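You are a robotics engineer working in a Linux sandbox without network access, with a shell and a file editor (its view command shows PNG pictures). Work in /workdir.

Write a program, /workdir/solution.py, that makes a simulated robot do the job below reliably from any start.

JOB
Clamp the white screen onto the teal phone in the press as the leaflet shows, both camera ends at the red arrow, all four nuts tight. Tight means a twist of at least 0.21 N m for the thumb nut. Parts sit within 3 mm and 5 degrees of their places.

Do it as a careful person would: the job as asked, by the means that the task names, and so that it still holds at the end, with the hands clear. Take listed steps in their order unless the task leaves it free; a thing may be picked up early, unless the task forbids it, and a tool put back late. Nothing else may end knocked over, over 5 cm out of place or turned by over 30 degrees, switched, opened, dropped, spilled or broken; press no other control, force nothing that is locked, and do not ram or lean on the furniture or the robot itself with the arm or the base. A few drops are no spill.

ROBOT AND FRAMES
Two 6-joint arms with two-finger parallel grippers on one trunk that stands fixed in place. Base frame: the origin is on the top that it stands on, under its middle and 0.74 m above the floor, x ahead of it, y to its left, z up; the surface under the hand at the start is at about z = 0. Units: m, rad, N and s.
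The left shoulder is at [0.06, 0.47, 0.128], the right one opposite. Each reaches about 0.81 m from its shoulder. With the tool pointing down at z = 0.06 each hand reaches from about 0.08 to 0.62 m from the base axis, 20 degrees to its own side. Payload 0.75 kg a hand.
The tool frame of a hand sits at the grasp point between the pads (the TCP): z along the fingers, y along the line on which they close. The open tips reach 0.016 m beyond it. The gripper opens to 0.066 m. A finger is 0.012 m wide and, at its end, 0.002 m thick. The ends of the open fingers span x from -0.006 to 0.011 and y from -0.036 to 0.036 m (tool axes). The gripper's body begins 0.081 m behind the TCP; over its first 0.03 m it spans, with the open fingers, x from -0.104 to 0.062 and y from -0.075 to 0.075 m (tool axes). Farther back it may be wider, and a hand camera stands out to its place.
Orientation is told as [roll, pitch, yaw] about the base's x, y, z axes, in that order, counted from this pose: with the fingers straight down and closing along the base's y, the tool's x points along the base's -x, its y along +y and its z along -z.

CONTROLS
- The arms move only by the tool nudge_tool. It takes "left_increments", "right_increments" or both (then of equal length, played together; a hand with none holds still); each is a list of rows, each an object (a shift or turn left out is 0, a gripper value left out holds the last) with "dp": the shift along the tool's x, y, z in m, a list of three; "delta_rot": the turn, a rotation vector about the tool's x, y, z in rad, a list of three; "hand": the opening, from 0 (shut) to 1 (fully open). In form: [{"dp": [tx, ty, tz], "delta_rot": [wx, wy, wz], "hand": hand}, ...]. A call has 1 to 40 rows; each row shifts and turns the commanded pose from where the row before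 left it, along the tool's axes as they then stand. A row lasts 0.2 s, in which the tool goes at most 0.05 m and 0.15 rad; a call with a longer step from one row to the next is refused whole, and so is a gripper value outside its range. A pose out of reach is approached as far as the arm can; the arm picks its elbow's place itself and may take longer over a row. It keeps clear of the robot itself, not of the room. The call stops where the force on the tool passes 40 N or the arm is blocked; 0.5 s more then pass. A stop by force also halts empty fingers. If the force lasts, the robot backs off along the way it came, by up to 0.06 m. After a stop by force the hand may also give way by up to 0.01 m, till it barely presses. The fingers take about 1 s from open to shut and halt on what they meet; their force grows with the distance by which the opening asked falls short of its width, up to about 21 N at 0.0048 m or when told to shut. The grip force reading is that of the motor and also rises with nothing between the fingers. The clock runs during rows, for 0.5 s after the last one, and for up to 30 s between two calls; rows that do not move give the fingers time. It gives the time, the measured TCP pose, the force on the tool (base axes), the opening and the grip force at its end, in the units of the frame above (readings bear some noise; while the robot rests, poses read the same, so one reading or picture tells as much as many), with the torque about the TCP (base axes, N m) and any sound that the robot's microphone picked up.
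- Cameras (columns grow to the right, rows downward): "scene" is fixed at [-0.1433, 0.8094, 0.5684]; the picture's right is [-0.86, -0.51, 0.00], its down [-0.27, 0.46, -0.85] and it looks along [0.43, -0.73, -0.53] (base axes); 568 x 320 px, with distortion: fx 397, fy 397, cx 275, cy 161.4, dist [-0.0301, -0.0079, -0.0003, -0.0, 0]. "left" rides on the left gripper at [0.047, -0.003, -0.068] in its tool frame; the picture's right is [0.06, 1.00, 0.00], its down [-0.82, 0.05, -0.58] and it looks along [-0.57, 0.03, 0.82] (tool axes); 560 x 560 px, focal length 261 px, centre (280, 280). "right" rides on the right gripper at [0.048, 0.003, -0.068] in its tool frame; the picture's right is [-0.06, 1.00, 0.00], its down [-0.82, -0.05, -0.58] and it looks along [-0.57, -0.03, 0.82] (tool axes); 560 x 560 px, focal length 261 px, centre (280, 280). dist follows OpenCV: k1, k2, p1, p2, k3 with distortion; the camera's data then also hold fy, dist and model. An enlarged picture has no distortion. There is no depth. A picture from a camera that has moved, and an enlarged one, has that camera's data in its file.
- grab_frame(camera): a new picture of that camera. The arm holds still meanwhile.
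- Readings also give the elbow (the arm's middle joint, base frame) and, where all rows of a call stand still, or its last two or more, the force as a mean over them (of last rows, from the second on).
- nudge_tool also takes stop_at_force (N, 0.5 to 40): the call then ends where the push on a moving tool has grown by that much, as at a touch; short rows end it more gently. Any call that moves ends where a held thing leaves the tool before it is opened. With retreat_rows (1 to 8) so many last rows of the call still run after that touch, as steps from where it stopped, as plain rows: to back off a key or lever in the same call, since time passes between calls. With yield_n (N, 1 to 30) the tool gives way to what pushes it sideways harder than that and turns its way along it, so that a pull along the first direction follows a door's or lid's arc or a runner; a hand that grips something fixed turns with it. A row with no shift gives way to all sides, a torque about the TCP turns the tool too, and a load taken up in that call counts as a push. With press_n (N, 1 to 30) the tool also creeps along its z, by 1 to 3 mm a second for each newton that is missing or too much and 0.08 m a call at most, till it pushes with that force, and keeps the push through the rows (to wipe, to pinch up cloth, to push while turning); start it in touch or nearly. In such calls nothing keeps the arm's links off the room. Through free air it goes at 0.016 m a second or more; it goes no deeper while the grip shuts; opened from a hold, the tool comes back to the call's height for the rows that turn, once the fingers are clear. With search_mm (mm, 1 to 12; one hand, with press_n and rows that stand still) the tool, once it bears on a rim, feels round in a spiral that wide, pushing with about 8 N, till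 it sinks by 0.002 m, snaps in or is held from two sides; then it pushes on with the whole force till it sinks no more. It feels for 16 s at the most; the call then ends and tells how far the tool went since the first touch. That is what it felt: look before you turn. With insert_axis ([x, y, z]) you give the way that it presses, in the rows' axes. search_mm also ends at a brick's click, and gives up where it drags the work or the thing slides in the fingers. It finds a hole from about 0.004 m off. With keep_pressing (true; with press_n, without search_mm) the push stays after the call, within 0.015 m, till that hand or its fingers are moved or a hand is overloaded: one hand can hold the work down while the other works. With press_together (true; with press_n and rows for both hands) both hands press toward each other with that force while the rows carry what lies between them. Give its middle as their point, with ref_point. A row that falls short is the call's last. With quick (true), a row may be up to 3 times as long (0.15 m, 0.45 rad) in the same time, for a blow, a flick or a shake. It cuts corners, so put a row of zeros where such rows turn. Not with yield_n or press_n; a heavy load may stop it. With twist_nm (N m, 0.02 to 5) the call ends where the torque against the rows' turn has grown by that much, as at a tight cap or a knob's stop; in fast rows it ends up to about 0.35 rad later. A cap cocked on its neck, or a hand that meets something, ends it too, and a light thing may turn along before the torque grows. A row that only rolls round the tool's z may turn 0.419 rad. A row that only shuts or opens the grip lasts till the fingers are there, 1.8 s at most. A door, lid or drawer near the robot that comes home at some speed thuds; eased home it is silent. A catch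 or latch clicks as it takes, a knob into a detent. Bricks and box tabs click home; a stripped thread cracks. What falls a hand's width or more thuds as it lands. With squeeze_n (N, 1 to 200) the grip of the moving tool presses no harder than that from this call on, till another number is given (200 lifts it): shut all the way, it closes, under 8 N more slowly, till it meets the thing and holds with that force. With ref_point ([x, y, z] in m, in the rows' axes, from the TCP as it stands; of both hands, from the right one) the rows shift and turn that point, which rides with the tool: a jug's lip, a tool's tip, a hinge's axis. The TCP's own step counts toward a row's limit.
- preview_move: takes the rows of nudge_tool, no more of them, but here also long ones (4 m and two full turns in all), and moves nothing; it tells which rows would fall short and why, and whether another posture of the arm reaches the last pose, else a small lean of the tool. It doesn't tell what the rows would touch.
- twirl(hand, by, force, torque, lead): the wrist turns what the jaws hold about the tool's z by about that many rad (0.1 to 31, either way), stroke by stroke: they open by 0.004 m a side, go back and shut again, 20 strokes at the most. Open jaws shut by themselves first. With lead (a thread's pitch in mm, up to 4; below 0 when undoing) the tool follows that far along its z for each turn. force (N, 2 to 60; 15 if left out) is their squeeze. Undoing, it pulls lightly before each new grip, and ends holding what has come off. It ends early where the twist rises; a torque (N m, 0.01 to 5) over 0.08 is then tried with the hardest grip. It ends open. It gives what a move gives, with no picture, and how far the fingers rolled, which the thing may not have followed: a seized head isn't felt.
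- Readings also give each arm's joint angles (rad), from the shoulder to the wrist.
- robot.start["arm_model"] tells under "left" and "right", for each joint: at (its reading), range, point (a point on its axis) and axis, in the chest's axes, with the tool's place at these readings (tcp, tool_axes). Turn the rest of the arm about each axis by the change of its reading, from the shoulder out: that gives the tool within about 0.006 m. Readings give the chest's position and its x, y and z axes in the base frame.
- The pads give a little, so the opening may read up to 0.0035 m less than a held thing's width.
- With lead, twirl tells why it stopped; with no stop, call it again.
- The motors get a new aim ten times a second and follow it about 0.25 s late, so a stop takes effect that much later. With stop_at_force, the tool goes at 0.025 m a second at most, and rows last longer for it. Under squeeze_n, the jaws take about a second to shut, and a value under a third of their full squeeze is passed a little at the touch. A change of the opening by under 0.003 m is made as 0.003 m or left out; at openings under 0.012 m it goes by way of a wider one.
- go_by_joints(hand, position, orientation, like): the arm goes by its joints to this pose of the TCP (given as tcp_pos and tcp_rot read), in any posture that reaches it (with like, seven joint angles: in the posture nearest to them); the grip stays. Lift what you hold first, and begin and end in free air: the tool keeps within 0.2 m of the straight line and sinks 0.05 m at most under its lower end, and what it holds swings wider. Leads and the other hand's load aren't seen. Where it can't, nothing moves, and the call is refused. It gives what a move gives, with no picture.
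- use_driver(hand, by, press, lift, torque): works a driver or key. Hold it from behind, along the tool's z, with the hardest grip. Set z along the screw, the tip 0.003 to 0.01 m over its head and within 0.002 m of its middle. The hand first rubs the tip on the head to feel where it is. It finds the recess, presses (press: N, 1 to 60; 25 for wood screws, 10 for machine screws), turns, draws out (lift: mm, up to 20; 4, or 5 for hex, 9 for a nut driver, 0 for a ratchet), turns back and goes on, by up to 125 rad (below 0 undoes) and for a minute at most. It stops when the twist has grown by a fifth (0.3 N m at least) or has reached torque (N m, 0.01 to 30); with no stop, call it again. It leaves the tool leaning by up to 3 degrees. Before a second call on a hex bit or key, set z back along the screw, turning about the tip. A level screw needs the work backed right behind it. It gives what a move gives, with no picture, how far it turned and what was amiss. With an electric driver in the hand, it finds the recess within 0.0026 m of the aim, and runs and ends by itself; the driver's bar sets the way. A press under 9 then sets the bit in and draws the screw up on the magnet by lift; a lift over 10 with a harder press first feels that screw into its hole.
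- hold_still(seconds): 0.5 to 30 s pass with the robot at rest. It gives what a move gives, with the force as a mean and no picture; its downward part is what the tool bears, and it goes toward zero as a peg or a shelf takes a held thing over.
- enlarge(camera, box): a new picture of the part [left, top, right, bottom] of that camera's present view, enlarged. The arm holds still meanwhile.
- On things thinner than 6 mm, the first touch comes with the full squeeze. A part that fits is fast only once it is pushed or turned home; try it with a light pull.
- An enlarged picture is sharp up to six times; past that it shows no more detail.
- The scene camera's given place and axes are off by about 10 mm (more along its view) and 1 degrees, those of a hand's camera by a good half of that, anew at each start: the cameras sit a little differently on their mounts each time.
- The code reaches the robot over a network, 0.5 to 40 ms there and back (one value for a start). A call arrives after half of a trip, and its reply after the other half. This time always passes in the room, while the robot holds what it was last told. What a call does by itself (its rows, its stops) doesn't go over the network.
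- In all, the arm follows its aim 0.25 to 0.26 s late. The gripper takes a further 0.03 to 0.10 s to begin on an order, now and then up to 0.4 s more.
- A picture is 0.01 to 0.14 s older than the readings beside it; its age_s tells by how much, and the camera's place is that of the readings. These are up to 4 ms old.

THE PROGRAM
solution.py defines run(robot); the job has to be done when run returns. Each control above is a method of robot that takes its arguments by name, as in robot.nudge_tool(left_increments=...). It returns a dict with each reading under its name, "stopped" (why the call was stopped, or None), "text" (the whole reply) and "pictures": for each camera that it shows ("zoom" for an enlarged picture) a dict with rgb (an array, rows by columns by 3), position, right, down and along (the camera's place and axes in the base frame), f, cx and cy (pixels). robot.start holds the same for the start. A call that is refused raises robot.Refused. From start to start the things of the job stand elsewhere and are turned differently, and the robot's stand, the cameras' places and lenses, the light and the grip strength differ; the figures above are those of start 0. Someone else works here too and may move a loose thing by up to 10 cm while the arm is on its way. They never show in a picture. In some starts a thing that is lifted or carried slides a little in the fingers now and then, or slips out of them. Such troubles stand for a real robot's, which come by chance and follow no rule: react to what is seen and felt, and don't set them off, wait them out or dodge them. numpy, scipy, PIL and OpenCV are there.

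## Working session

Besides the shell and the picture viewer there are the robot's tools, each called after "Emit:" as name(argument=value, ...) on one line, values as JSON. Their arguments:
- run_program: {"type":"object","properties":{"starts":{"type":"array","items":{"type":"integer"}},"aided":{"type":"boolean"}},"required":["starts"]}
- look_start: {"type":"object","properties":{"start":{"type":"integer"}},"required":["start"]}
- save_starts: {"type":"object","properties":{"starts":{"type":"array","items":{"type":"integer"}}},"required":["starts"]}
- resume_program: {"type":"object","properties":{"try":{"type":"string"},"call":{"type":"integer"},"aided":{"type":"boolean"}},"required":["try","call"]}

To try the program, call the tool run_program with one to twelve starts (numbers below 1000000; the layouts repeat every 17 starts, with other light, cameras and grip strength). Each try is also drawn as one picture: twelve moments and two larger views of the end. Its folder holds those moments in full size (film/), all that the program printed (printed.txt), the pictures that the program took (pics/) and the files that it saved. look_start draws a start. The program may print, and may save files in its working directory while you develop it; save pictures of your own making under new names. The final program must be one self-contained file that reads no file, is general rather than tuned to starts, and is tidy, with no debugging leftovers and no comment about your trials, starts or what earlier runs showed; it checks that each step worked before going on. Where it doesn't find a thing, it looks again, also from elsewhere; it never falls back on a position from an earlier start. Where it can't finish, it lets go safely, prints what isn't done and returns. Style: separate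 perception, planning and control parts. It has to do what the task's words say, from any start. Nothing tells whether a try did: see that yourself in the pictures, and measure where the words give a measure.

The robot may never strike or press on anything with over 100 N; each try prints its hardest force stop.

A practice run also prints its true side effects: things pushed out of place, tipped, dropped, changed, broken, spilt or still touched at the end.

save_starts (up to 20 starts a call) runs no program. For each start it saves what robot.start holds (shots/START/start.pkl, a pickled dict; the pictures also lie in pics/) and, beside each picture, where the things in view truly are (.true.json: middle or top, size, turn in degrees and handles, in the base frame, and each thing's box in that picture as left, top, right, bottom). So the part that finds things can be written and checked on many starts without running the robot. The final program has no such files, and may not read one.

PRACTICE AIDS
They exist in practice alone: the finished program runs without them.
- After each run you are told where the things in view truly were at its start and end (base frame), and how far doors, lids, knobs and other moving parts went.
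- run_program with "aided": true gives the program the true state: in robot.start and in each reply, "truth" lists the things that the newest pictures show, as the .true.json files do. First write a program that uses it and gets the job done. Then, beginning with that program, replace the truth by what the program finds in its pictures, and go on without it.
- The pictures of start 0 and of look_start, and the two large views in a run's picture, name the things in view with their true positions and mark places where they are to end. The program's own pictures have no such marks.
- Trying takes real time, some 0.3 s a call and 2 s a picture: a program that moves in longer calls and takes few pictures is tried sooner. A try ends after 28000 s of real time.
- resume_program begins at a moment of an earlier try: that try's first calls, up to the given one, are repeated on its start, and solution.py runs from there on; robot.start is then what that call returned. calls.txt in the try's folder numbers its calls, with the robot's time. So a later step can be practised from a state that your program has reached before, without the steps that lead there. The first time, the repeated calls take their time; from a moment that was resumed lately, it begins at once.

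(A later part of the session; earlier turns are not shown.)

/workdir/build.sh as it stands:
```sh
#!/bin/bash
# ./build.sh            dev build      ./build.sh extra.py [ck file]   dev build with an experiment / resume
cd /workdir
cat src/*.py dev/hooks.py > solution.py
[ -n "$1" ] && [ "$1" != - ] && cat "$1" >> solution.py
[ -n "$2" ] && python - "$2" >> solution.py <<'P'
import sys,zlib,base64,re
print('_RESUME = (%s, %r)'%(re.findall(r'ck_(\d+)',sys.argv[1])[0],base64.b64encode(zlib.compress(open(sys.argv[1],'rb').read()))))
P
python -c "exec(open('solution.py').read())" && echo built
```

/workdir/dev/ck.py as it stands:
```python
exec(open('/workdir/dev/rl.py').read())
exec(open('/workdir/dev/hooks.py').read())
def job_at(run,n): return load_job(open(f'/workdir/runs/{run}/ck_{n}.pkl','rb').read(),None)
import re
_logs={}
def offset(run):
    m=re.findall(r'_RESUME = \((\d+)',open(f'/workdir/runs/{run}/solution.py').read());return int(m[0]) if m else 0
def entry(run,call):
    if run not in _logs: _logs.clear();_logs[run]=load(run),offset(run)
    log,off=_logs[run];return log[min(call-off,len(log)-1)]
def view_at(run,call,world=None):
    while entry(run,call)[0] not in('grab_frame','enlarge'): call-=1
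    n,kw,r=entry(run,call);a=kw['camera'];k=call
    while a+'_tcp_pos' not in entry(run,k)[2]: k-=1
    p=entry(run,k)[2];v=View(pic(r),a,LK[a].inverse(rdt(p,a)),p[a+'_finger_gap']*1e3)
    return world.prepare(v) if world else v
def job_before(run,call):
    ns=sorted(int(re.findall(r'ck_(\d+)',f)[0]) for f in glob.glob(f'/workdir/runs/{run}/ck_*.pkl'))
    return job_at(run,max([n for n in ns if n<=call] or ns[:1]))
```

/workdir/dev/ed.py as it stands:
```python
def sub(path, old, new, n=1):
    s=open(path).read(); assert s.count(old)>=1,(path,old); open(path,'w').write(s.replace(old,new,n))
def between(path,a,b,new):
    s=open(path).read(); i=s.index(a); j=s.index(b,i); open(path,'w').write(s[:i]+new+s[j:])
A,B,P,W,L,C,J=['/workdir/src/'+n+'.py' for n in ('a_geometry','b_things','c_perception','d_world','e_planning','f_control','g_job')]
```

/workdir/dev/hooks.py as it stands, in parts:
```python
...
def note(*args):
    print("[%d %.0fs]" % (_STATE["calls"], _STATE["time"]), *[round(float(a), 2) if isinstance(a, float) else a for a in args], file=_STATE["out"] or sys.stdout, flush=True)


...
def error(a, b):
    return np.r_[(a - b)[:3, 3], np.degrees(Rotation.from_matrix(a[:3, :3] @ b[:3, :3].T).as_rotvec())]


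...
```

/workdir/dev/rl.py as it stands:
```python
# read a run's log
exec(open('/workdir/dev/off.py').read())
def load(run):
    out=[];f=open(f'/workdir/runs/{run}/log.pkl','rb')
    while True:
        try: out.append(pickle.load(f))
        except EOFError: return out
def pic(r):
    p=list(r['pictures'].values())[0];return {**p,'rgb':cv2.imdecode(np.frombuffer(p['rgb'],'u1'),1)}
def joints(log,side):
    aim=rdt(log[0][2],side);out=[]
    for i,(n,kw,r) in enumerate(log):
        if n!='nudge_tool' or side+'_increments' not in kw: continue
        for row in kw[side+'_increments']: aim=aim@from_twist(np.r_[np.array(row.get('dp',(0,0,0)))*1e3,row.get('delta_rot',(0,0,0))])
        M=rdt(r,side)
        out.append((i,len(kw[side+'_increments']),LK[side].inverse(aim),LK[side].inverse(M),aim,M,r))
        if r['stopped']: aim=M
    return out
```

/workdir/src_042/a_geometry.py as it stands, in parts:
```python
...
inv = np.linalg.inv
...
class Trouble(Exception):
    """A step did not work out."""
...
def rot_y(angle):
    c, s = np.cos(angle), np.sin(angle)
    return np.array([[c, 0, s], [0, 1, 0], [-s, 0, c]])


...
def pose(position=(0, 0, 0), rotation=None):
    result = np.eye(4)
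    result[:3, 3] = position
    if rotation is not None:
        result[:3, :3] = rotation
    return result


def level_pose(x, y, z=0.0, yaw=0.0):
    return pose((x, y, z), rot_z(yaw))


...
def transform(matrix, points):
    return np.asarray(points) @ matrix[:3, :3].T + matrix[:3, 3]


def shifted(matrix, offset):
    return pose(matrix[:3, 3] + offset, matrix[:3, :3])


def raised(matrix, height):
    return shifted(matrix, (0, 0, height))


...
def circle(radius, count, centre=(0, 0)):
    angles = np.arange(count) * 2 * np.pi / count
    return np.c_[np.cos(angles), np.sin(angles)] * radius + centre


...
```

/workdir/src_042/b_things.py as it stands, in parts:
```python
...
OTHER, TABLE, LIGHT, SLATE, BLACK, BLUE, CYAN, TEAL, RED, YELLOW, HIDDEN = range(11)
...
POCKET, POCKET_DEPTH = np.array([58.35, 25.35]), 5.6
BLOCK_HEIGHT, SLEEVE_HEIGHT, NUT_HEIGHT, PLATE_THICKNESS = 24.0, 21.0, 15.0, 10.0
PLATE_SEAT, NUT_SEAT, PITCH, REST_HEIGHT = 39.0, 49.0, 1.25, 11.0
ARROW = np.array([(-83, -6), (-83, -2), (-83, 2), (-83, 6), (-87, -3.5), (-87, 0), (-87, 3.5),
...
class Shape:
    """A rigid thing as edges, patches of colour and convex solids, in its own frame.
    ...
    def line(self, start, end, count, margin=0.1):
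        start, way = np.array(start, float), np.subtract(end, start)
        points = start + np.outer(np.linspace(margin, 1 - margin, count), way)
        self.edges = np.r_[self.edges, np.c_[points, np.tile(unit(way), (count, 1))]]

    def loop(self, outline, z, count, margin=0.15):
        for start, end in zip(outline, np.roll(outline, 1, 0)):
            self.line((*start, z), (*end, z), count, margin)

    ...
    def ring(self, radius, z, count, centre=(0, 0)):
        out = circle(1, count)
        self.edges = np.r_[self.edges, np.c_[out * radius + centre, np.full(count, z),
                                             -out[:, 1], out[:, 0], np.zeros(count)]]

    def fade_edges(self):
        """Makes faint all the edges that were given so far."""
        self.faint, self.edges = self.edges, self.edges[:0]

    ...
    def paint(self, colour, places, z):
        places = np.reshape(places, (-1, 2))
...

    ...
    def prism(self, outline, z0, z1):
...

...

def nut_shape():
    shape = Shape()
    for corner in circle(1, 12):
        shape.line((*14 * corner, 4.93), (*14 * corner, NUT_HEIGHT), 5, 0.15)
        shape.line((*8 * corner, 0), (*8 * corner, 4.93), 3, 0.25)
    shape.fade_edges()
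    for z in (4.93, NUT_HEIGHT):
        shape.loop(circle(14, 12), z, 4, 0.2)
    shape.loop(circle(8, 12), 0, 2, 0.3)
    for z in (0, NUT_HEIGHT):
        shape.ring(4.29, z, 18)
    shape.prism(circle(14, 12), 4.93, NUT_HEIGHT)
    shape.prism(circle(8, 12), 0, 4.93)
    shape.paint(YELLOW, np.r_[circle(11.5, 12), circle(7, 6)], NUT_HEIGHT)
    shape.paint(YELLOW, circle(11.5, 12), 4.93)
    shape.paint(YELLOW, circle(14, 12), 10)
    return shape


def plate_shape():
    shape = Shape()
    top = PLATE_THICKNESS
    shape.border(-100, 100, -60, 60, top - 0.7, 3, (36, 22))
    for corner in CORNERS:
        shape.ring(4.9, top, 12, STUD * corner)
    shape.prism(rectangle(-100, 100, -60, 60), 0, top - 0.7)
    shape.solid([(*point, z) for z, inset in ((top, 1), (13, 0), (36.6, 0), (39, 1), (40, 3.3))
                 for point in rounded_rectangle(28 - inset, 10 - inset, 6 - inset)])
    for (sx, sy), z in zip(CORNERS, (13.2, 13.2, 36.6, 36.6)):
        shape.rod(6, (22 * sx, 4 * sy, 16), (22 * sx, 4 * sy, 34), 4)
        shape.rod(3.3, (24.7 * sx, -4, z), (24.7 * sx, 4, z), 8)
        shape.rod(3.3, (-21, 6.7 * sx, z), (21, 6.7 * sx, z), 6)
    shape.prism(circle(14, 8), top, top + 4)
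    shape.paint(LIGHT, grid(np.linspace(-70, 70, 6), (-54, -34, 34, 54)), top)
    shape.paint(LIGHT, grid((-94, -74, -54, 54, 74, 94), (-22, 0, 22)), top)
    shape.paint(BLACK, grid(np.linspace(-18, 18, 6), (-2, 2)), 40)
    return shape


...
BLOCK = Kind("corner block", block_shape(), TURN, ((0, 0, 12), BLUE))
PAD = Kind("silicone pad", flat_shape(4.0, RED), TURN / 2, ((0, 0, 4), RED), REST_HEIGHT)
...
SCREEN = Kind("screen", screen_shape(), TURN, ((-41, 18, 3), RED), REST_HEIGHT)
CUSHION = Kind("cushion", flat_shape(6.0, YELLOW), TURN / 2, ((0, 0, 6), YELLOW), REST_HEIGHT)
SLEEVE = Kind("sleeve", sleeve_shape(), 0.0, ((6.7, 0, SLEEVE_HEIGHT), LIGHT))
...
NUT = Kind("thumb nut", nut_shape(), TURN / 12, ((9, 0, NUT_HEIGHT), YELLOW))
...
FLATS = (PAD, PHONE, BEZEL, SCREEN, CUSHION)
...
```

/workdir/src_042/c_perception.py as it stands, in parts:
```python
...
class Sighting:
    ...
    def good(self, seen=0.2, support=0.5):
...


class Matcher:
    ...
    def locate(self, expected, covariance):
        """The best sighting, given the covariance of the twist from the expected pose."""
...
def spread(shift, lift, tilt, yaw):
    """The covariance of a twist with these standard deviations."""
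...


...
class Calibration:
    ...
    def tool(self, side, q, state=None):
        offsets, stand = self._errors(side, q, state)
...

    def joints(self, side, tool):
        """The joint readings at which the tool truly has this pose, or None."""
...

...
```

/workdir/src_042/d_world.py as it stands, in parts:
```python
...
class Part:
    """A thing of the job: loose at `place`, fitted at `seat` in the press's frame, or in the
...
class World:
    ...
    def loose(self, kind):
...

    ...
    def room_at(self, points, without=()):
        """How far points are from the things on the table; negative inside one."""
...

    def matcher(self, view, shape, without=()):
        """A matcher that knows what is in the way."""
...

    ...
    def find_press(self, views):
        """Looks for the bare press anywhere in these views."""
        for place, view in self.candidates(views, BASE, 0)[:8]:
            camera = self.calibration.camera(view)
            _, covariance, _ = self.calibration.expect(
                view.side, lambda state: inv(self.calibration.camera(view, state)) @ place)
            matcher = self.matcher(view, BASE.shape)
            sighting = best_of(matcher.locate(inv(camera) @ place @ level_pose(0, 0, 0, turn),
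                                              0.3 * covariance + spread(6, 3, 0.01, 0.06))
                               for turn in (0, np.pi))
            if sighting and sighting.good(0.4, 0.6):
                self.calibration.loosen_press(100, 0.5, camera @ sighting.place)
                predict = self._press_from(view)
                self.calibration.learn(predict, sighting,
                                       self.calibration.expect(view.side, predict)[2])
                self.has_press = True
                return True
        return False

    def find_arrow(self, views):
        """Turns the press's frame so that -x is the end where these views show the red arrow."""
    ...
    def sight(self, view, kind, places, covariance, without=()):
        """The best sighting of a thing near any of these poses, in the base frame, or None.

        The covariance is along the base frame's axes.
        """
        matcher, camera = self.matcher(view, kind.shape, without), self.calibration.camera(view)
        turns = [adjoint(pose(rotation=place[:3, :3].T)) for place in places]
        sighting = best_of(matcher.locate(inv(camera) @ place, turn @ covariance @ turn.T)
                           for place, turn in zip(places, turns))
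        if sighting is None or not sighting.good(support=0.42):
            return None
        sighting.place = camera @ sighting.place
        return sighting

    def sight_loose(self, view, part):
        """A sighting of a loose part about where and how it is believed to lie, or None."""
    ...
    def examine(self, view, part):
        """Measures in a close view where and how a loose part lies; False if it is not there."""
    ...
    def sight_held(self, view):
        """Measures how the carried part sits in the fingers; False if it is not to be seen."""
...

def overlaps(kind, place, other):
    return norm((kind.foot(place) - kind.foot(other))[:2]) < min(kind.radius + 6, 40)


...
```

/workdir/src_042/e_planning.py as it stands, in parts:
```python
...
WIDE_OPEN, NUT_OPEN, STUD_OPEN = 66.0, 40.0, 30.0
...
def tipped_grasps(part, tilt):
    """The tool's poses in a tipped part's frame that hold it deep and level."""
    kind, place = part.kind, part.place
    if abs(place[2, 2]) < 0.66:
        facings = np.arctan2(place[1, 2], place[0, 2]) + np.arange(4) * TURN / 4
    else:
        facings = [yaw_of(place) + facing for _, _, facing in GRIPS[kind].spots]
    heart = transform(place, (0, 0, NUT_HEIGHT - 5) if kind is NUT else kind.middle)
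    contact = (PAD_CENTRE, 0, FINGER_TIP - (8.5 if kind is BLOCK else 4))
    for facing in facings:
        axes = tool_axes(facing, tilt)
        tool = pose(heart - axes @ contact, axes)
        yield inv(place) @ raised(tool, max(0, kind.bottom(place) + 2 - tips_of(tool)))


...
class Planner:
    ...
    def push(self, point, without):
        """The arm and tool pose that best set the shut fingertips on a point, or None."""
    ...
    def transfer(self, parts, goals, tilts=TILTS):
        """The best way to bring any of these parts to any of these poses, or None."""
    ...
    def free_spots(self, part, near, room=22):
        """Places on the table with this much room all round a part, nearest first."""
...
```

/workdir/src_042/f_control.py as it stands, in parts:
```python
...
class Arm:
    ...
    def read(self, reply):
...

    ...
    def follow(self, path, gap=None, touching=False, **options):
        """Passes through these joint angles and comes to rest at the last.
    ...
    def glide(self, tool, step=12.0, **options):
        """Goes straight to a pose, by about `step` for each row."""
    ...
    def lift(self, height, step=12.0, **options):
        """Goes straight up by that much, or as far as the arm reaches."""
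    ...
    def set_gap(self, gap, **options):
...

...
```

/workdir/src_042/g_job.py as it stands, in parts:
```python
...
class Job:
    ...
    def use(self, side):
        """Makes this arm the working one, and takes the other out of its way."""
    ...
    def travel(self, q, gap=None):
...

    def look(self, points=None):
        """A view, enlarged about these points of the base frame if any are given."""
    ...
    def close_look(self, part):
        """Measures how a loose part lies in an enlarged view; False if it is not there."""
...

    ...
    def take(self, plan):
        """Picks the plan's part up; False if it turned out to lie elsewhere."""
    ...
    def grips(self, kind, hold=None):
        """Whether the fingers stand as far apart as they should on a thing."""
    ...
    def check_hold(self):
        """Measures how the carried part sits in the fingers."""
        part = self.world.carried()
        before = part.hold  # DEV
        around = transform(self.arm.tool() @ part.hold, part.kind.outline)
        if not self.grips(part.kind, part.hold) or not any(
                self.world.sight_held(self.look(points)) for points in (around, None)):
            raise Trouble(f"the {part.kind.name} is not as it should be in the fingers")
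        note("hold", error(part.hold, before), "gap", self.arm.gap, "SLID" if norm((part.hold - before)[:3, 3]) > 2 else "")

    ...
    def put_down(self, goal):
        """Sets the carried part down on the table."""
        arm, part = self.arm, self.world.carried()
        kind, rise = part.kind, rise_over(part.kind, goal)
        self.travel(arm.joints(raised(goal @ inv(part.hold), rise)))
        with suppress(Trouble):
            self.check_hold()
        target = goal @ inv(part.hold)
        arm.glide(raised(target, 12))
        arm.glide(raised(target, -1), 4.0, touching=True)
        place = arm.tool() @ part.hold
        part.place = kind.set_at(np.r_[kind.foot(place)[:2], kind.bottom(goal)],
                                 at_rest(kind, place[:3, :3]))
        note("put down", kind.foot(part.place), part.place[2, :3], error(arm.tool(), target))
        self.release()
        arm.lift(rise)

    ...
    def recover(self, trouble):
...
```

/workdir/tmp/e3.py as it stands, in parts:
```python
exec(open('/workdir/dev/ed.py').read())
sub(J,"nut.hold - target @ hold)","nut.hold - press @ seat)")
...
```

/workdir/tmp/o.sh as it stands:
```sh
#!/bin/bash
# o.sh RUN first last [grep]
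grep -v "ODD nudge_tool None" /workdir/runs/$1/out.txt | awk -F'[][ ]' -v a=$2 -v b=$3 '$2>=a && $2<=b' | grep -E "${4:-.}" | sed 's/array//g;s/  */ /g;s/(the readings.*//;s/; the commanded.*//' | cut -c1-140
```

View /workdir/tmp/a.png

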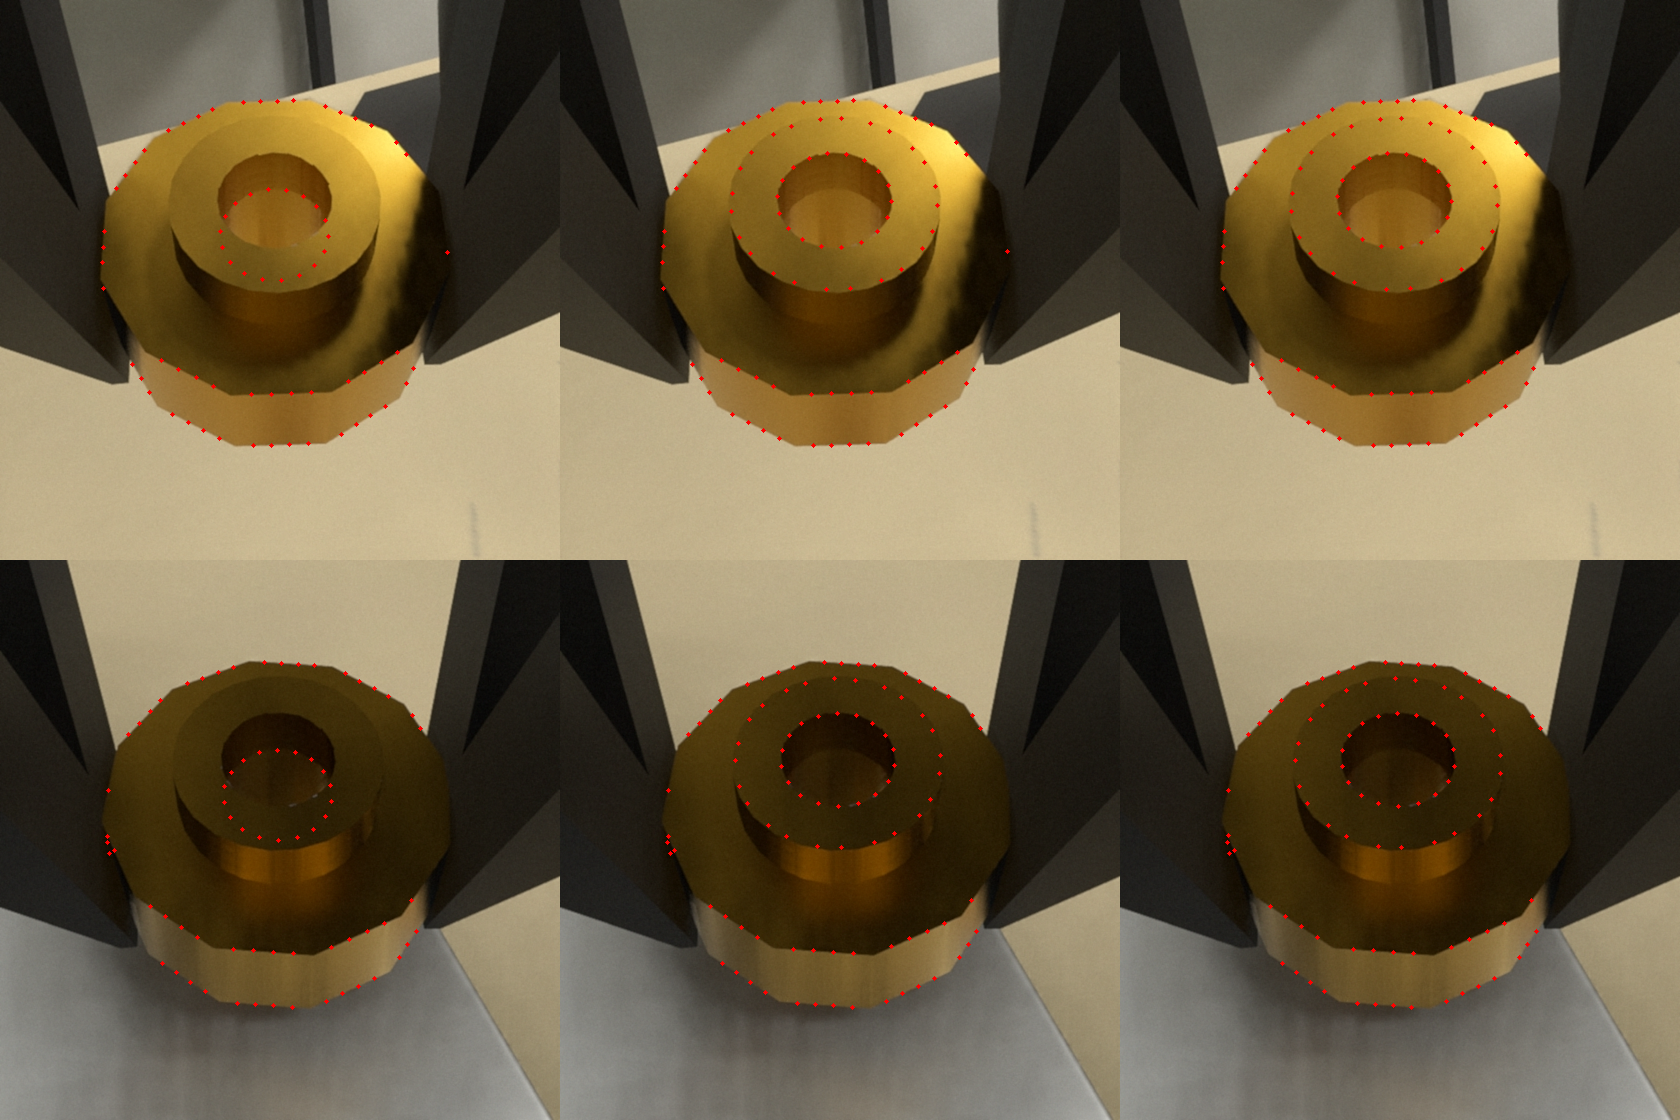

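```bash
cd /workdir; python - <<'E'
exec(open('dev/ed.py').read())
between(B,'def nut_shape():','def plate_shape():','''def nut_shape():
    shape = Shape()
    for corner in circle(14, 12):
        shape.line((*corner, HUB_HEIGHT), (*corner, NUT_HEIGHT), 5, 0.15)
    for corner in circle(8, 24):
        shape.line((*corner, 0), (*corner, HUB_HEIGHT), 3, 0.25)
    shape.loop(circle(8, 24), 0, 1, 0.5)
    shape.fade_edges()
    for z in (HUB_HEIGHT, NUT_HEIGHT):
        shape.loop(circle(14, 12), z, 4, 0.2)
    for z in (0, NUT_HEIGHT):
        shape.ring(4.29, z, 18)
    shape.prism(circle(14, 12), HUB_HEIGHT, NUT_HEIGHT)
    shape.prism(circle(8, 24), 0, HUB_HEIGHT)
    shape.paint(YELLOW, np.r_[circle(11.5, 12), circle(7, 6)], NUT_HEIGHT)
    shape.paint(YELLOW, circle(11.5, 12), HUB_HEIGHT)
    shape.paint(YELLOW, circle(14, 12), 10)
    return shape


''')
sub(B,'''BLOCK_HEIGHT, SLEEVE_HEIGHT, NUT_HEIGHT, PLATE_THICKNESS = 24.0, 21.0, 15.0, 10.0
''','''BLOCK_HEIGHT, SLEEVE_HEIGHT, PLATE_THICKNESS = 24.0, 21.0, 10.0
NUT_HEIGHT, HUB_HEIGHT = 15.0, 4.93
''')
E
python tmp/f2.py; python tmp/f1.py 042_start38 042_start36 040_start25 040_start26
```

```text
sup 0.83 col 0.91 seen 0.73 [ 1.65  0.01 18.1   0.45 -3.1  -0.  ]
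sup 0.94 col 0.85 seen 0.73 [ 1.45 -0.   -1.85  0.    0.01  0.29]
sup 0.94 col 0.85 seen 0.73 [ 1.45 -0.   -1.85  0.    0.01  0.29]
sup 0.83 col 0.91 seen 0.72 [ 1.54  0.07 18.06  0.62 -3.05 -0.  ]
sup 0.94 col 0.85 seen 0.72 [ 1.03  0.   -1.88  0.    0.03  0.4 ]
sup 0.93 col 0.85 seen 0.72 [ 1.03  0.   -1.87  0.    0.03  0.4 ]
042_start38 708 up 0.91/1.34 flip 0.74/1.16 | 744 up 0.83/1.22 flip 0.94/1.30 | 4486 up 0.89/1.32 flip 0.67/1.10 | 4615 up 0.92/1.34 flip 0.68/1.12 | 4638 up 1.00/1.43 flip 0.82/1.25 | 4771 up 0.99/1.40 flip 0.75/1.17 | 4794 up 0.98/1.39 flip 0.73/1.16
042_start36 798 up 0.97/1.41 flip 0.73/1.19 | 970 up 0.98/1.41 flip 0.77/1.22 | 1110 up 0.91/1.34 flip 0.70/1.14 | 1157 up 0.75/1.13 flip 0.73/1.19 | 1180 up 0.36/0.82 flip 0.45/0.92 | 1201 up 0.99/1.41 flip 0.73/1.15 | 1235 up 0.42/0.86 flip 0.40/0.88 | 1255 up 0.99/1.40 flip 0.75/1.19 | 1277 up 0.99/1.40 flip 0.74/1.17 | 1411 up 0.99/1.42 flip 0.75/1.18 | 1461 up 0.41/0.83 flip 0.32/0.75 | 1486 up 0.26/0.73 flip 0.28/0.75 | 1507 up 0.98/1.37 flip 0.73/1.13
040_start25 577 up 1.00/1.41 flip 0.76/1.19 | 695 up 1.00/1.41 flip 0.75/1.17 | 830 up 0.89/1.28 flip 0.57/1.03 | 850 up 0.97/1.40 flip 0.77/1.19 | 956 up 1.00/1.43 flip 0.77/1.22 | 979 up 0.99/1.42 flip 0.75/1.20
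040_start26 540 up 1.00/1.41 flip 0.74/1.14 | 672 up 0.98/1.39 flip 0.74/1.17 | 810 up 1.00/1.42 flip 0.76/1.17 | 933 up 1.00/1.40 flip 0.73/1.13
```

```bash
cd /workdir; python - <<'E'
exec(open('dev/ed.py').read())
sub(W,'''        if sighting is None or not sighting.good(support=0.42):
            return None
        sighting.place = camera @ sighting.place
''','''        if sighting is None or not sighting.good(support=0.42):
            return None
        if kind is NUT:
            sighting = either_way_up(matcher, sighting)
        sighting.place = camera @ sighting.place
''')
sub(W,'''            return False
        part.hold = mount @ sighting.place
''','''            return False
        part.hold = mount @ (either_way_up(matcher, sighting) if kind is NUT else sighting).place
''')
sub(W,'''def overlaps(kind, place, other):''','''def either_way_up(matcher, sighting):
    """A nut's sighting, or one with the hub on the head's other side if that is clearly better."""
    if sighting.support > 0.92:
        return sighting
    flipped = sighting.place @ pose((0, 0, NUT_HEIGHT + HUB_HEIGHT), rot_y(np.pi))
    other = matcher.locate(flipped, spread(0.7, 0.7, 0.03, 0.03))
    return other if other and other.support > max(0.8, sighting.support + 0.04) else sighting


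def overlaps(kind, place, other):''')
sub(J,'''        before = part.hold  # DEV
        around = transform(self.arm.tool() @ part.hold, part.kind.outline)
        if not self.grips(part.kind, part.hold) or not any(
                self.world.sight_held(self.look(points)) for points in (around, None)):
            raise Trouble(f"the {part.kind.name} is not as it should be in the fingers")
''','''        before, around = part.hold, transform(self.arm.tool() @ part.hold, part.kind.outline)
        if not self.grips(part.kind, part.hold) or not any(
                self.world.sight_held(self.look(points)) for points in (around, None)):
            raise Trouble(f"the {part.kind.name} is not as it should be in the fingers")
        if part.hold[:3, 2] @ before[:3, 2] < 0:
            raise Trouble(f"the {part.kind.name} is the other way up than it seemed")
''')
sub(J,'''        self.travel(arm.joints(raised(goal @ inv(part.hold), rise)))
        with suppress(Trouble):
            self.check_hold()
        target = goal @ inv(part.hold)
''','''        target = goal @ inv(part.hold)
        self.travel(arm.joints(raised(target, rise)))
        with suppress(Trouble):
            self.check_hold()
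            target = goal @ inv(part.hold)
''')
sub(L,'''(0, 0, NUT_HEIGHT - 5) if kind is NUT else kind.middle)''','''(0, 0, (NUT_HEIGHT + HUB_HEIGHT) / 2) if kind is NUT else kind.middle)''')
E
grep -n "heart = " src/e_planning.py
cat > tmp/f3.py <<'E'
exec(open('/workdir/dev/ck.py').read())
run='042_start38'
job=job_before(run,712);w=job.world
w.parts=[p for p in w.parts if not(p.kind is NUT and p.seat is None)]
for call in (721,734,737):
    v=view_at(run,call,w)
    p=Part(NUT,level_pose(315.49,-283.96,0))
    t=time.time()
    print(call,w.examine(v,p),p.place[:3,3],p.place[2,:3],time.time()-t)
E
python tmp/f3.py
```

```text
71:    heart = transform(place, (0, 0, (NUT_HEIGHT + HUB_HEIGHT) / 2) if kind is NUT else kind.middle)
[0 0s] DOUBT thumb nut None
[0 0s] FOUND sup 0.92 col 0.93 seen 1.00 (array([ 316.28, -282.34,   -0.98]), array([ 0.61,  0.08, -0.79]))
721 True [ 318.02 -278.04   19.39] [-0.08  0.61 -0.79] 6.324147701263428
[0 0s] DOUBT thumb nut None
[0 0s] FOUND sup 0.85 col 1.00 seen 1.00 (array([ 315.55, -282.37,    0.26]), array([ 0.07, -0.6 , -0.8 ]))
734 True [ 317.17 -278.13   20.62] [-0.07  0.6  -0.8 ] 6.411839008331299
[0 0s] DOUBT thumb nut None
[0 0s] FOUND sup 0.99 col 1.00 seen 1.00 (array([ 315.6 , -282.42,    0.19]), array([ 0.6 ,  0.08, -0.8 ]))
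737 True [ 317.31 -278.21   20.54] [-0.08  0.6  -0.8 ] 6.647141218185425
```

```bash
cd /workdir; python - <<'E'
exec(open('dev/ed.py').read())
sub(B,'''NUT_HEIGHT, HUB_HEIGHT = 15.0, 4.93
''','''NUT_HEIGHT, HUB_HEIGHT = 15.0, 4.93
HEAD_MIDDLE = (0, 0, (NUT_HEIGHT + HUB_HEIGHT) / 2)
''')
sub(L,'''(0, 0, (NUT_HEIGHT + HUB_HEIGHT) / 2) if kind is NUT else kind.middle)''','''HEAD_MIDDLE if kind is NUT else kind.middle)''')
E
grep -h "RESULT bezel" runs/03[5-9]*/out.txt runs/04*/out.txt | awk '{print $6,$8,$10,$13,$14,$15}' | tr '\n' ';'; echo; tmp/o.sh 042_start37 340 500 | head -70
```

```text
0.97 1.00 0.73 -0.09 -0.53 -0.35;0.84 1.00 0.80 -0.2 -0.91 0.05;0.82 1.00 0.97 -0.35 0.02 -0.16;0.91 1.00 0.80 -0.53 -0.16 -0.05;0.86 1.00 0.95 -0.06 -0.11 0.29;0.91 1.00 0.91 -0.13 -0.38 0.01;0.94 1.00 0.91 0.01 -0.91 -0.42;0.91 1.00 0.72 -0.75 -1.07 -0.44;0.87 1.00 0.96 -0.62 -0.58 0.04;0.96 1.00 0.82 0.38 -0.47 -0.38;0.87 0.88 0.70 -0.42 -0.6 -0.63;0.88 0.92 0.74 -0.27 -0.33 -0.21;0.93 1.00 0.72 -0.78 -0.65 -0.18;0.88 1.00 0.70 -0.89 -0.58 0.17;0.89 1.00 0.89 0.04 0.11 0.02;0.85 1.00 0.95 -0.27 0.28 -0.18;0.94 1.00 0.91 -0.11 -0.4 0.01;0.90 0.91 0.92 0.12 -0.18 -0.42;0.96 0.96 0.62 0.21 -0.32 -0.24;0.94 1.00 0.92 -0.33 -0.41 -0.59;0.89 1.00 0.97 -0.77 -0.13 0.53;0.85 1.00 0.95 -0.42 -0.34 -0.38;None     ;None     ;None     ;None     ;0.94 0.69 0.74 0.53 0.59 -0.84;None     ;None     ;None     ;0.89 1.00 0.89 0.12 0.14 0.27;0.92 1.00 0.92 0.29 -0.34 -0.9;
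[343 543s] hold [-1.14 0.08 -1.45 -0.17 -0.31 0.24] gap 57.2 
[347 552s] INJECTED bezel 0.67 [334.24 25.23 71.41] in press frame [ 34.28 -83. 71.41]
[347 552s] TROUBLE injected drop
[354 560s] search bezel [333.3 23.31]
[354 560s] suspect bezel [313.9 61.31 0. ]
[356 562s] DOUBT bezel None
[356 562s] FOUND sup 0.93 col 1.00 seen 1.00 (([334.81, 24.96, -2.3 ]), ([-0.06, 0.31, 0.95]))
[356 562s] TROUBLE no arm can bring a bezel to its seat
[362 569s] check press [ 0.29 0.17 0. 0. 0. -0.09] [(([302., -53., 28.]), 134.0, 0, [0.0, 0.056])]
[365 571s] search bezel [334.59 24.73]
[365 571s] NEW bezel [332.7 23.89 11. ]
[367 574s] DOUBT bezel sup 0.68 col 1.00 seen 0.62
[367 574s] FOUND sup 0.77 col 1.00 seen 1.00 (([334.45, 24.99, -1.89]), ([-0.05, 0.31, 0.95]))
[367 574s] TROUBLE no arm can bring a bezel to its seat
[373 580s] search bezel [334.22 24.77]
[373 580s] suspect bezel [313.9 61.31 0. ]
[375 582s] DOUBT bezel None
[375 582s] FOUND sup 0.60 col 0.67 seen 0.65 (([333.58, 27.22, -18.89]), ([0.19, 0.19, 0.96]))
[375 582s] TROUBLE no arm can bring a bezel to its seat
[381 589s] check press [-0.29 0.39 0. 0. 0. 0.03] [(([302., -53., 28.]), 134.0, 0, [0.0, 0.056])]
[385 600s] search bezel [279.81 -9.07]
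[385 600s] suspect bezel [367.68 -49.78 0. ]
[387 603s] DOUBT bezel None
[387 603s] FOUND None None
[387 603s] suspect bezel [366.43 -53.39 14. ]
[389 604s] DOUBT bezel None
[389 604s] FOUND None None
[389 604s] suspect bezel [330.06 -13.28 28. ]
[391 605s] DOUBT bezel None
[391 605s] FOUND None None
[391 605s] suspect bezel [328.13 -11.58 42. ]
[393 606s] DOUBT bezel None
[393 606s] FOUND None None
[393 606s] suspect bezel [272.42 -6.99 56. ]
[395 607s] DOUBT bezel None
[395 607s] FOUND None None
[398 610s] search bezel [220. -80.]
[398 610s] NEW sleeve [330.36 274.49 0. ]
[400 612s] DOUBT sleeve None
[400 612s] FOUND None None
[400 612s] suspect bezel [366.43 2.32 0. ]
[402 615s] DOUBT bezel None
[402 615s] FOUND sup 0.45 col 1.00 seen 0.80 (([367.15, 6.96, -35.45]), ([-0.63, -0.25, 0.74]))
[402 615s] suspect bezel [268.66 -96.54 14. ]
[404 616s] DOUBT bezel None
[404 616s] FOUND None None
[404 616s] suspect bezel [294.71 -58.99 28. ]
[408 618s] RESULT bezel None None
[411 622s] RESULT bezel None None
[414 627s] RESULT bezel None None
[417 632s] RESULT bezel None None
[417 632s] TROUBLE the bezel is not in its seat
[423 642s] search bezel [306.48 -45.83]
[423 642s] NEW sleeve [354.72 273.12 0. ]
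[425 645s] DOUBT sleeve None
[425 645s] FOUND None None
[425 645s] suspect bezel [371.39 -53.5 0. ]
[427 648s] DOUBT bezel None
[427 648s] FOUND None None
[427 648s] suspect bezel [367.68 -53.5 14. ]
[429 649s] DOUBT bezel None
[429 649s] FOUND None None
[429 649s] suspect bezel [333.78 -17. 28. ]
[431 650s] DOUBT bezel None
[431 650s] FOUND None None
[431 650s] suspect bezel [328.13 -15.29 42. ]
[433 651s] DOUBT bezel None
[433 651s] FOUND None None
[433 651s] suspect bezel [343.92 -44.82 56. ]
[435 652s] DOUBT bezel None
```

```bash
cd /workdir; python tmp/v.py 042_start37 3 560 354 356 404 406 461 463
```

```text
(no output)
```

View /workdir/tmp/a.png

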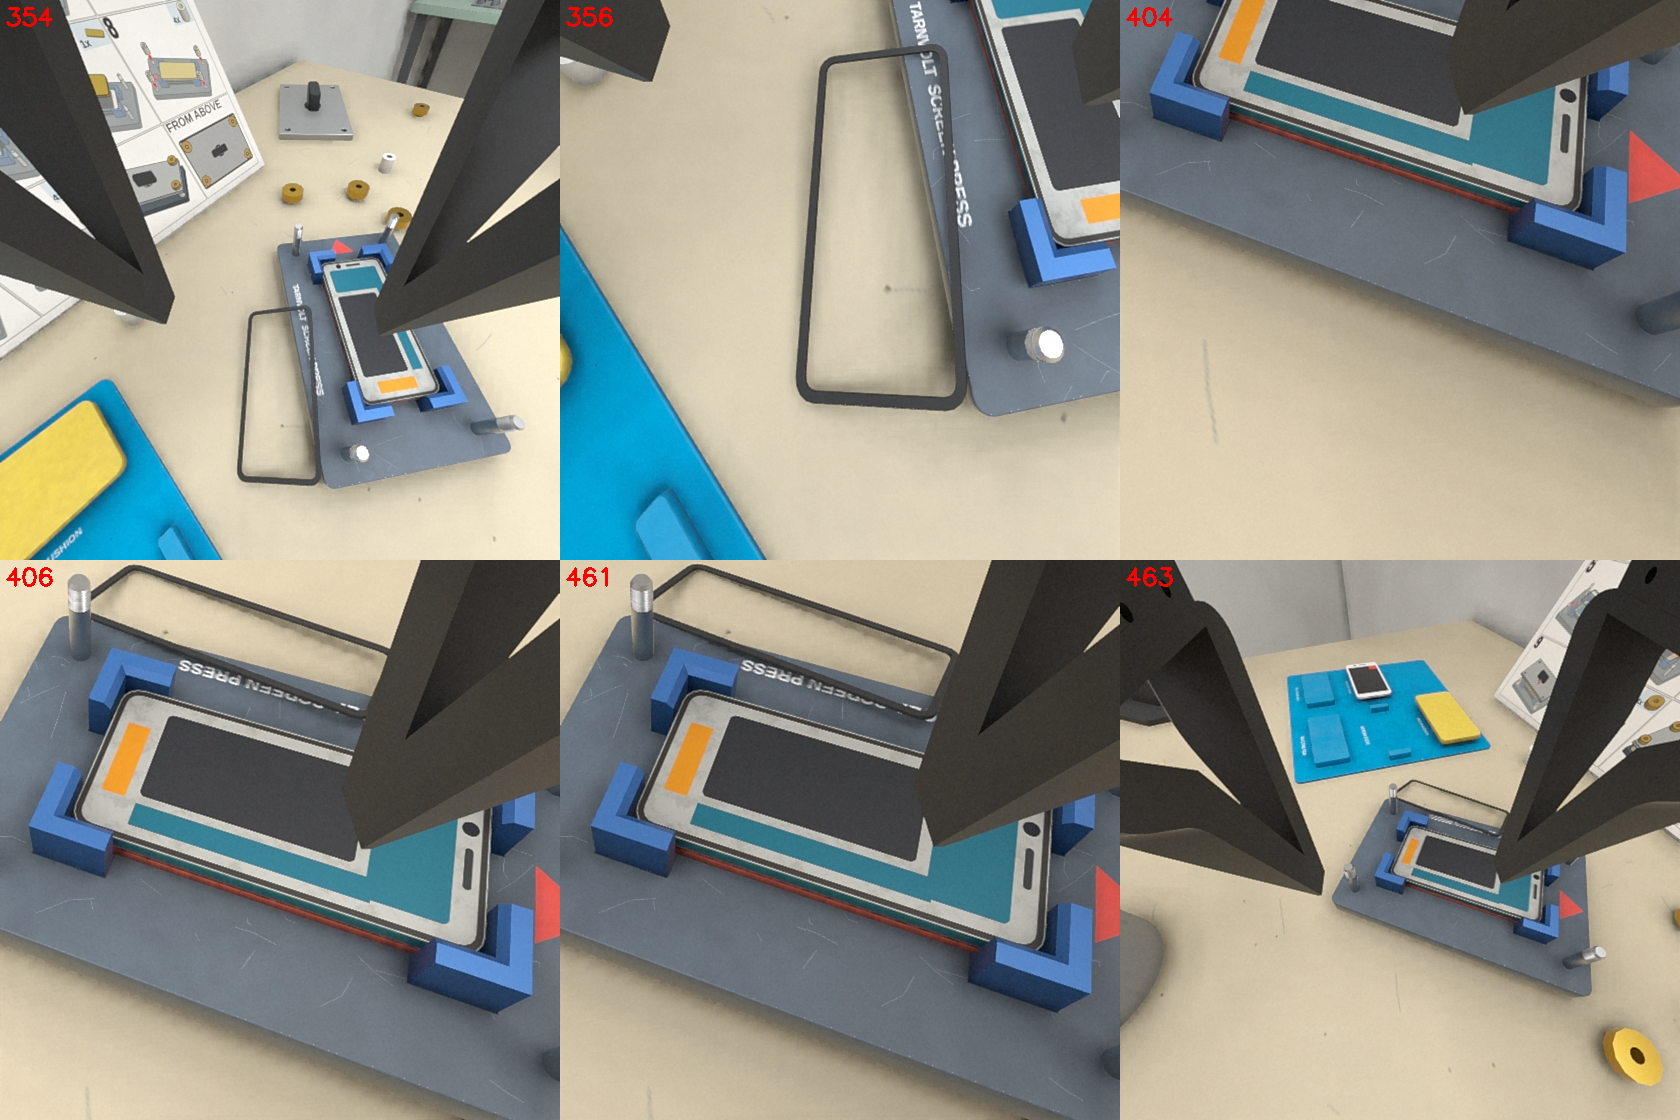

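```bash
cd /workdir; ls runs/040_start23/ck_* | sort -t_ -k3 -n | head -3; cat > tmp/x7.py <<'E'


def _main(job):
    world, planner = job.world, job.planner
    for arm in job.arms.values():
        arm.read(arm.robot.start)
    for kind in (PAD, SCREEN, CUSHION, NUT, BLOCK, SLEEVE):
        try:
            part = min(world.loose(kind), key=lambda p: abs(abs(p.place[1, 3]) - 250))
            if kind in FLATS:
                spot = planner.free_spots(part, (250, 200 * np.sign(part.place[1, 3])), 30)[0]
                plan = planner.transfer([part], [level_pose(*spot, 0, y) for y in (0, 0.8, 1.6)])
                job.use(plan.side)
                job.take(plan)
                job.put_down(plan.goal)
            point = transform(part.place, (9, 9, 24) if kind is BLOCK else (0, 0, kind.height))
            side, tool = planner.push(point, [part])
            arm = job.use(side)
            job.travel(arm.joints(raised(tool, 45)), WIDE_OPEN)
            job.close_look(part)
            before = part.place
            arm.set_gap(0)
            arm.glide(raised(tool, 5))
            arm.glide(raised(tool, -4), 3.0, touching=True)
            start = arm.tool()
            way = max((np.r_[w, 0] for w in circle(20, 8)), key=lambda w: world.room_at(np.array([point * (1, 1, 0) + 2 * w + (0, 0, 5)]), [part])[0])
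            for k in range(1, 5):
                arm.follow([arm.joints(shifted(raised(tool, -4), way * k / 4))], touching=True)
                note("step", error(arm.tool(), tool), arm.reply[side + "_wrist_force"])
            moved = (arm.tool() - start)[:3, 3]
            arm.lift(45)
            arm.set_gap(WIDE_OPEN)
            for guess in (moved * (1, 1, 0), 0 * moved):
                part.place = shifted(before, guess)
                if job.close_look(part):
                    break
            note("DRAG", kind.name, "hand", moved, "part", error(part.place, before))
        except Trouble as t:
            job.recover(t)
E
./build.sh tmp/x7.py runs/040_start23/ck_60.pkl; ls runs/040_start23/ck_6*
```

```text
runs/040_start23/ck_63.pkl
runs/040_start23/ck_91.pkl
runs/040_start23/ck_93.pkl
built
runs/040_start23/ck_600.pkl
runs/040_start23/ck_63.pkl
runs/040_start23/ck_641.pkl
runs/040_start23/ck_665.pklTraceback (most recent call last):
  File "<stdin>", line 2, in <module>
FileNotFoundError: [Errno 2] No such file or directory: 'runs/040_start23/ck_60.pkl'
```

```bash
cd /workdir; ./build.sh tmp/x7.py runs/040_start23/ck_63.pkl; grep -o "^_RESUME = ([0-9]*" solution.py
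```

```text
built
_RESUME = (63
```

Emit:
resume_program(try="040_start23", call=63, aided=true)

```text
start 23: the program ran to its end; ended at 105 s after 0 calls; force stops 0; side effects: none; picture: runs/043_start23/film.png
truly, at the start (base frame, m): press base middle [0.365, -0.03, 0.028], turned -90.0 degrees; silicone pad middle [0.244, 0.199, 0.013], turned -79.0 degrees; teal phone body middle [0.217, 0.347, 0.014], turned -79.0 degrees; screen bezel middle [0.331, 0.216, 0.012], turned -79.0 degrees; white touch screen middle [0.303, 0.363, 0.012], turned -79.0 degrees; yellow cushion middle [0.417, 0.232, 0.014], turned -79.0 degrees; corner block middle [0.369, -0.178, 0.012], turned -174.0 degrees; spacer sleeve middle [0.231, -0.034, 0.011], turned -8.0 degrees; corner block middle [0.397, -0.31, 0.012], turned 63.0 degrees; spacer sleeve middle [0.217, -0.261, 0.011], turned -137.0 degrees; corner block middle [0.269, -0.276, 0.012], turned -28.0 degrees; spacer sleeve middle [0.109, -0.189, 0.011], turned -20.0 degrees; corner block middle [0.415, -0.382, 0.012], turned -171.0 degrees; spacer sleeve middle [0.149, -0.119, 0.011], turned 13.0 degrees; pressure plate middle [0.589, -0.363, 0.02], turned 163.0 degrees; thumb nut middle [0.467, -0.201, 0.008], turned 62.0 degrees
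truly, at the end (base frame, m): press base middle [0.365, -0.03, 0.028], turned -90.0 degrees; silicone pad middle [0.244, 0.199, 0.013], turned -79.0 degrees; teal phone body middle [0.217, 0.347, 0.014], turned -79.0 degrees; screen bezel middle [0.331, 0.216, 0.012], turned -79.0 degrees; white touch screen middle [0.303, 0.363, 0.012], turned -79.0 degrees; yellow cushion middle [0.417, 0.232, 0.014], turned -79.0 degrees; corner block middle [0.369, -0.178, 0.012], turned -174.0 degrees; spacer sleeve middle [0.231, -0.034, 0.011], turned -8.0 degrees; corner block middle [0.397, -0.31, 0.012], turned 63.0 degrees; spacer sleeve middle [0.217, -0.261, 0.011], turned -137.0 degrees; corner block middle [0.269, -0.276, 0.012], turned -28.0 degrees; spacer sleeve middle [0.109, -0.189, 0.011], turned -20.0 degrees; corner block middle [0.415, -0.382, 0.012], turned -171.0 degrees; spacer sleeve middle [0.149, -0.119, 0.011], turned 13.0 degrees; pressure plate middle [0.589, -0.363, 0.02], turned 163.0 degrees; thumb nut middle [0.467, -0.201, 0.008], turned 62.0 degrees
IndexError: index 0 is out of bounds for axis 0 with size 0
```

```bash
cd /workdir; cat runs/043_start23/out.txt | tail; sed -i 's/(250, 200 \* np.sign(part.place\[1, 3\])), 30)/(250, 200 * np.sign(part.place[1, 3])), 8)/; s/for kind in (PAD, SCREEN, CUSHION, NUT, BLOCK, SLEEVE)/for kind in (NUT, BLOCK, SLEEVE, PAD, SCREEN, CUSHION)/; s/except Trouble as t:/except Exception as t:/' tmp/x7.py; python - <<'E'
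exec(open('/workdir/dev/ck.py').read())
j=job_at('040_start23',63)
for r in (0,8,15,22): print(r,j.planner.free_spots(j.world.loose(PAD)[0],(250,200),r)[:3])
E
```

```text
[63 0s] Traceback (most recent call last):
  File "solution.py", line 2957, in run
    _main(job)
    ~~~~~^^^^^
  File "solution.py", line 2985, in _main
    spot = planner.free_spots(part, (250, 200 * np.sign(part.place[1, 3])), 30)[0]
           ~~~~~~~~~~~~~~~~~~~~~~~~~~~~~~~~~~~~~~~~~~~~~~~~~~~~~~~~~~~~~~~~~~~~^^^
IndexError: index 0 is out of bounds for axis 0 with size 0

[63 0s] end; real 0 s, cpu 0 s
0 [[120. 200.]
 [120. 180.]
 [120. 220.]]
8 [[120. 180.]
 [120. 160.]
 [120. 140.]]
15 [[120. 140.]
 [120. 120.]
 [120. 100.]]
22 [[120. 100.]
 [120.  80.]]
```

```bash
cd /workdir; ./build.sh tmp/x7.py runs/040_start23/ck_63.pkl
```

```text
built
```

Emit:
resume_program(try="040_start23", call=63, aided=true)

```text
start 23: the program ran to its end; ended at 312 s after 133 calls; force stops 0; side effects: none; picture: runs/044_start23/film.png
truly, at the start (base frame, m): press base middle [0.365, -0.03, 0.028], turned -90.0 degrees; silicone pad middle [0.244, 0.199, 0.013], turned -79.0 degrees; teal phone body middle [0.217, 0.347, 0.014], turned -79.0 degrees; screen bezel middle [0.331, 0.216, 0.012], turned -79.0 degrees; white touch screen middle [0.303, 0.363, 0.012], turned -79.0 degrees; yellow cushion middle [0.417, 0.232, 0.014], turned -79.0 degrees; corner block middle [0.369, -0.178, 0.012], turned -174.0 degrees; spacer sleeve middle [0.231, -0.034, 0.011], turned -8.0 degrees; corner block middle [0.397, -0.31, 0.012], turned 63.0 degrees; spacer sleeve middle [0.217, -0.261, 0.011], turned -137.0 degrees; corner block middle [0.269, -0.276, 0.012], turned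 -28.0 degrees; spacer sleeve middle [0.109, -0.189, 0.011], turned -20.0 degrees; corner block middle [0.415, -0.382, 0.012], turned -171.0 degrees; spacer sleeve middle [0.149, -0.119, 0.011], turned 13.0 degrees; pressure plate middle [0.589, -0.363, 0.02], turned 163.0 degrees; thumb nut middle [0.467, -0.201, 0.008], turned 62.0 degrees
truly, at the end (base frame, m): press base middle [0.365, -0.03, 0.028], turned -90.0 degrees; silicone pad middle [0.152, 0.178, 0.002], turned -84.0 degrees; teal phone body middle [0.217, 0.346, 0.014], turned -79.0 degrees; screen bezel middle [0.332, 0.215, 0.012], turned -79.0 degrees; white touch screen middle [0.108, 0.174, 0.005], turned -1.0 degrees; yellow cushion middle [0.144, 0.037, 0.003], turned -1.0 degrees; corner block middle [0.369, -0.178, 0.012], turned -174.0 degrees; spacer sleeve middle [0.231, -0.034, 0.011], turned -8.0 degrees; corner block middle [0.397, -0.31, 0.012], turned 63.0 degrees; spacer sleeve middle [0.201, -0.258, 0.011], turned -136.0 degrees; corner block middle [0.282, -0.276, 0.012], turned -158.0 degrees; spacer sleeve middle [0.109, -0.189, 0.011], turned -20.0 degrees; corner block middle [0.415, -0.382, 0.012], turned -171.0 degrees; spacer sleeve middle [0.149, -0.119, 0.011], turned 13.0 degrees; pressure plate middle [0.589, -0.363, 0.02], turned 163.0 degrees; thumb nut middle [0.467, -0.201, 0.008], turned 62.0 degrees
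Trying again: stopped in row 8 (left hand): the held thing left the tool; the commanded pose is now the measured one.
```

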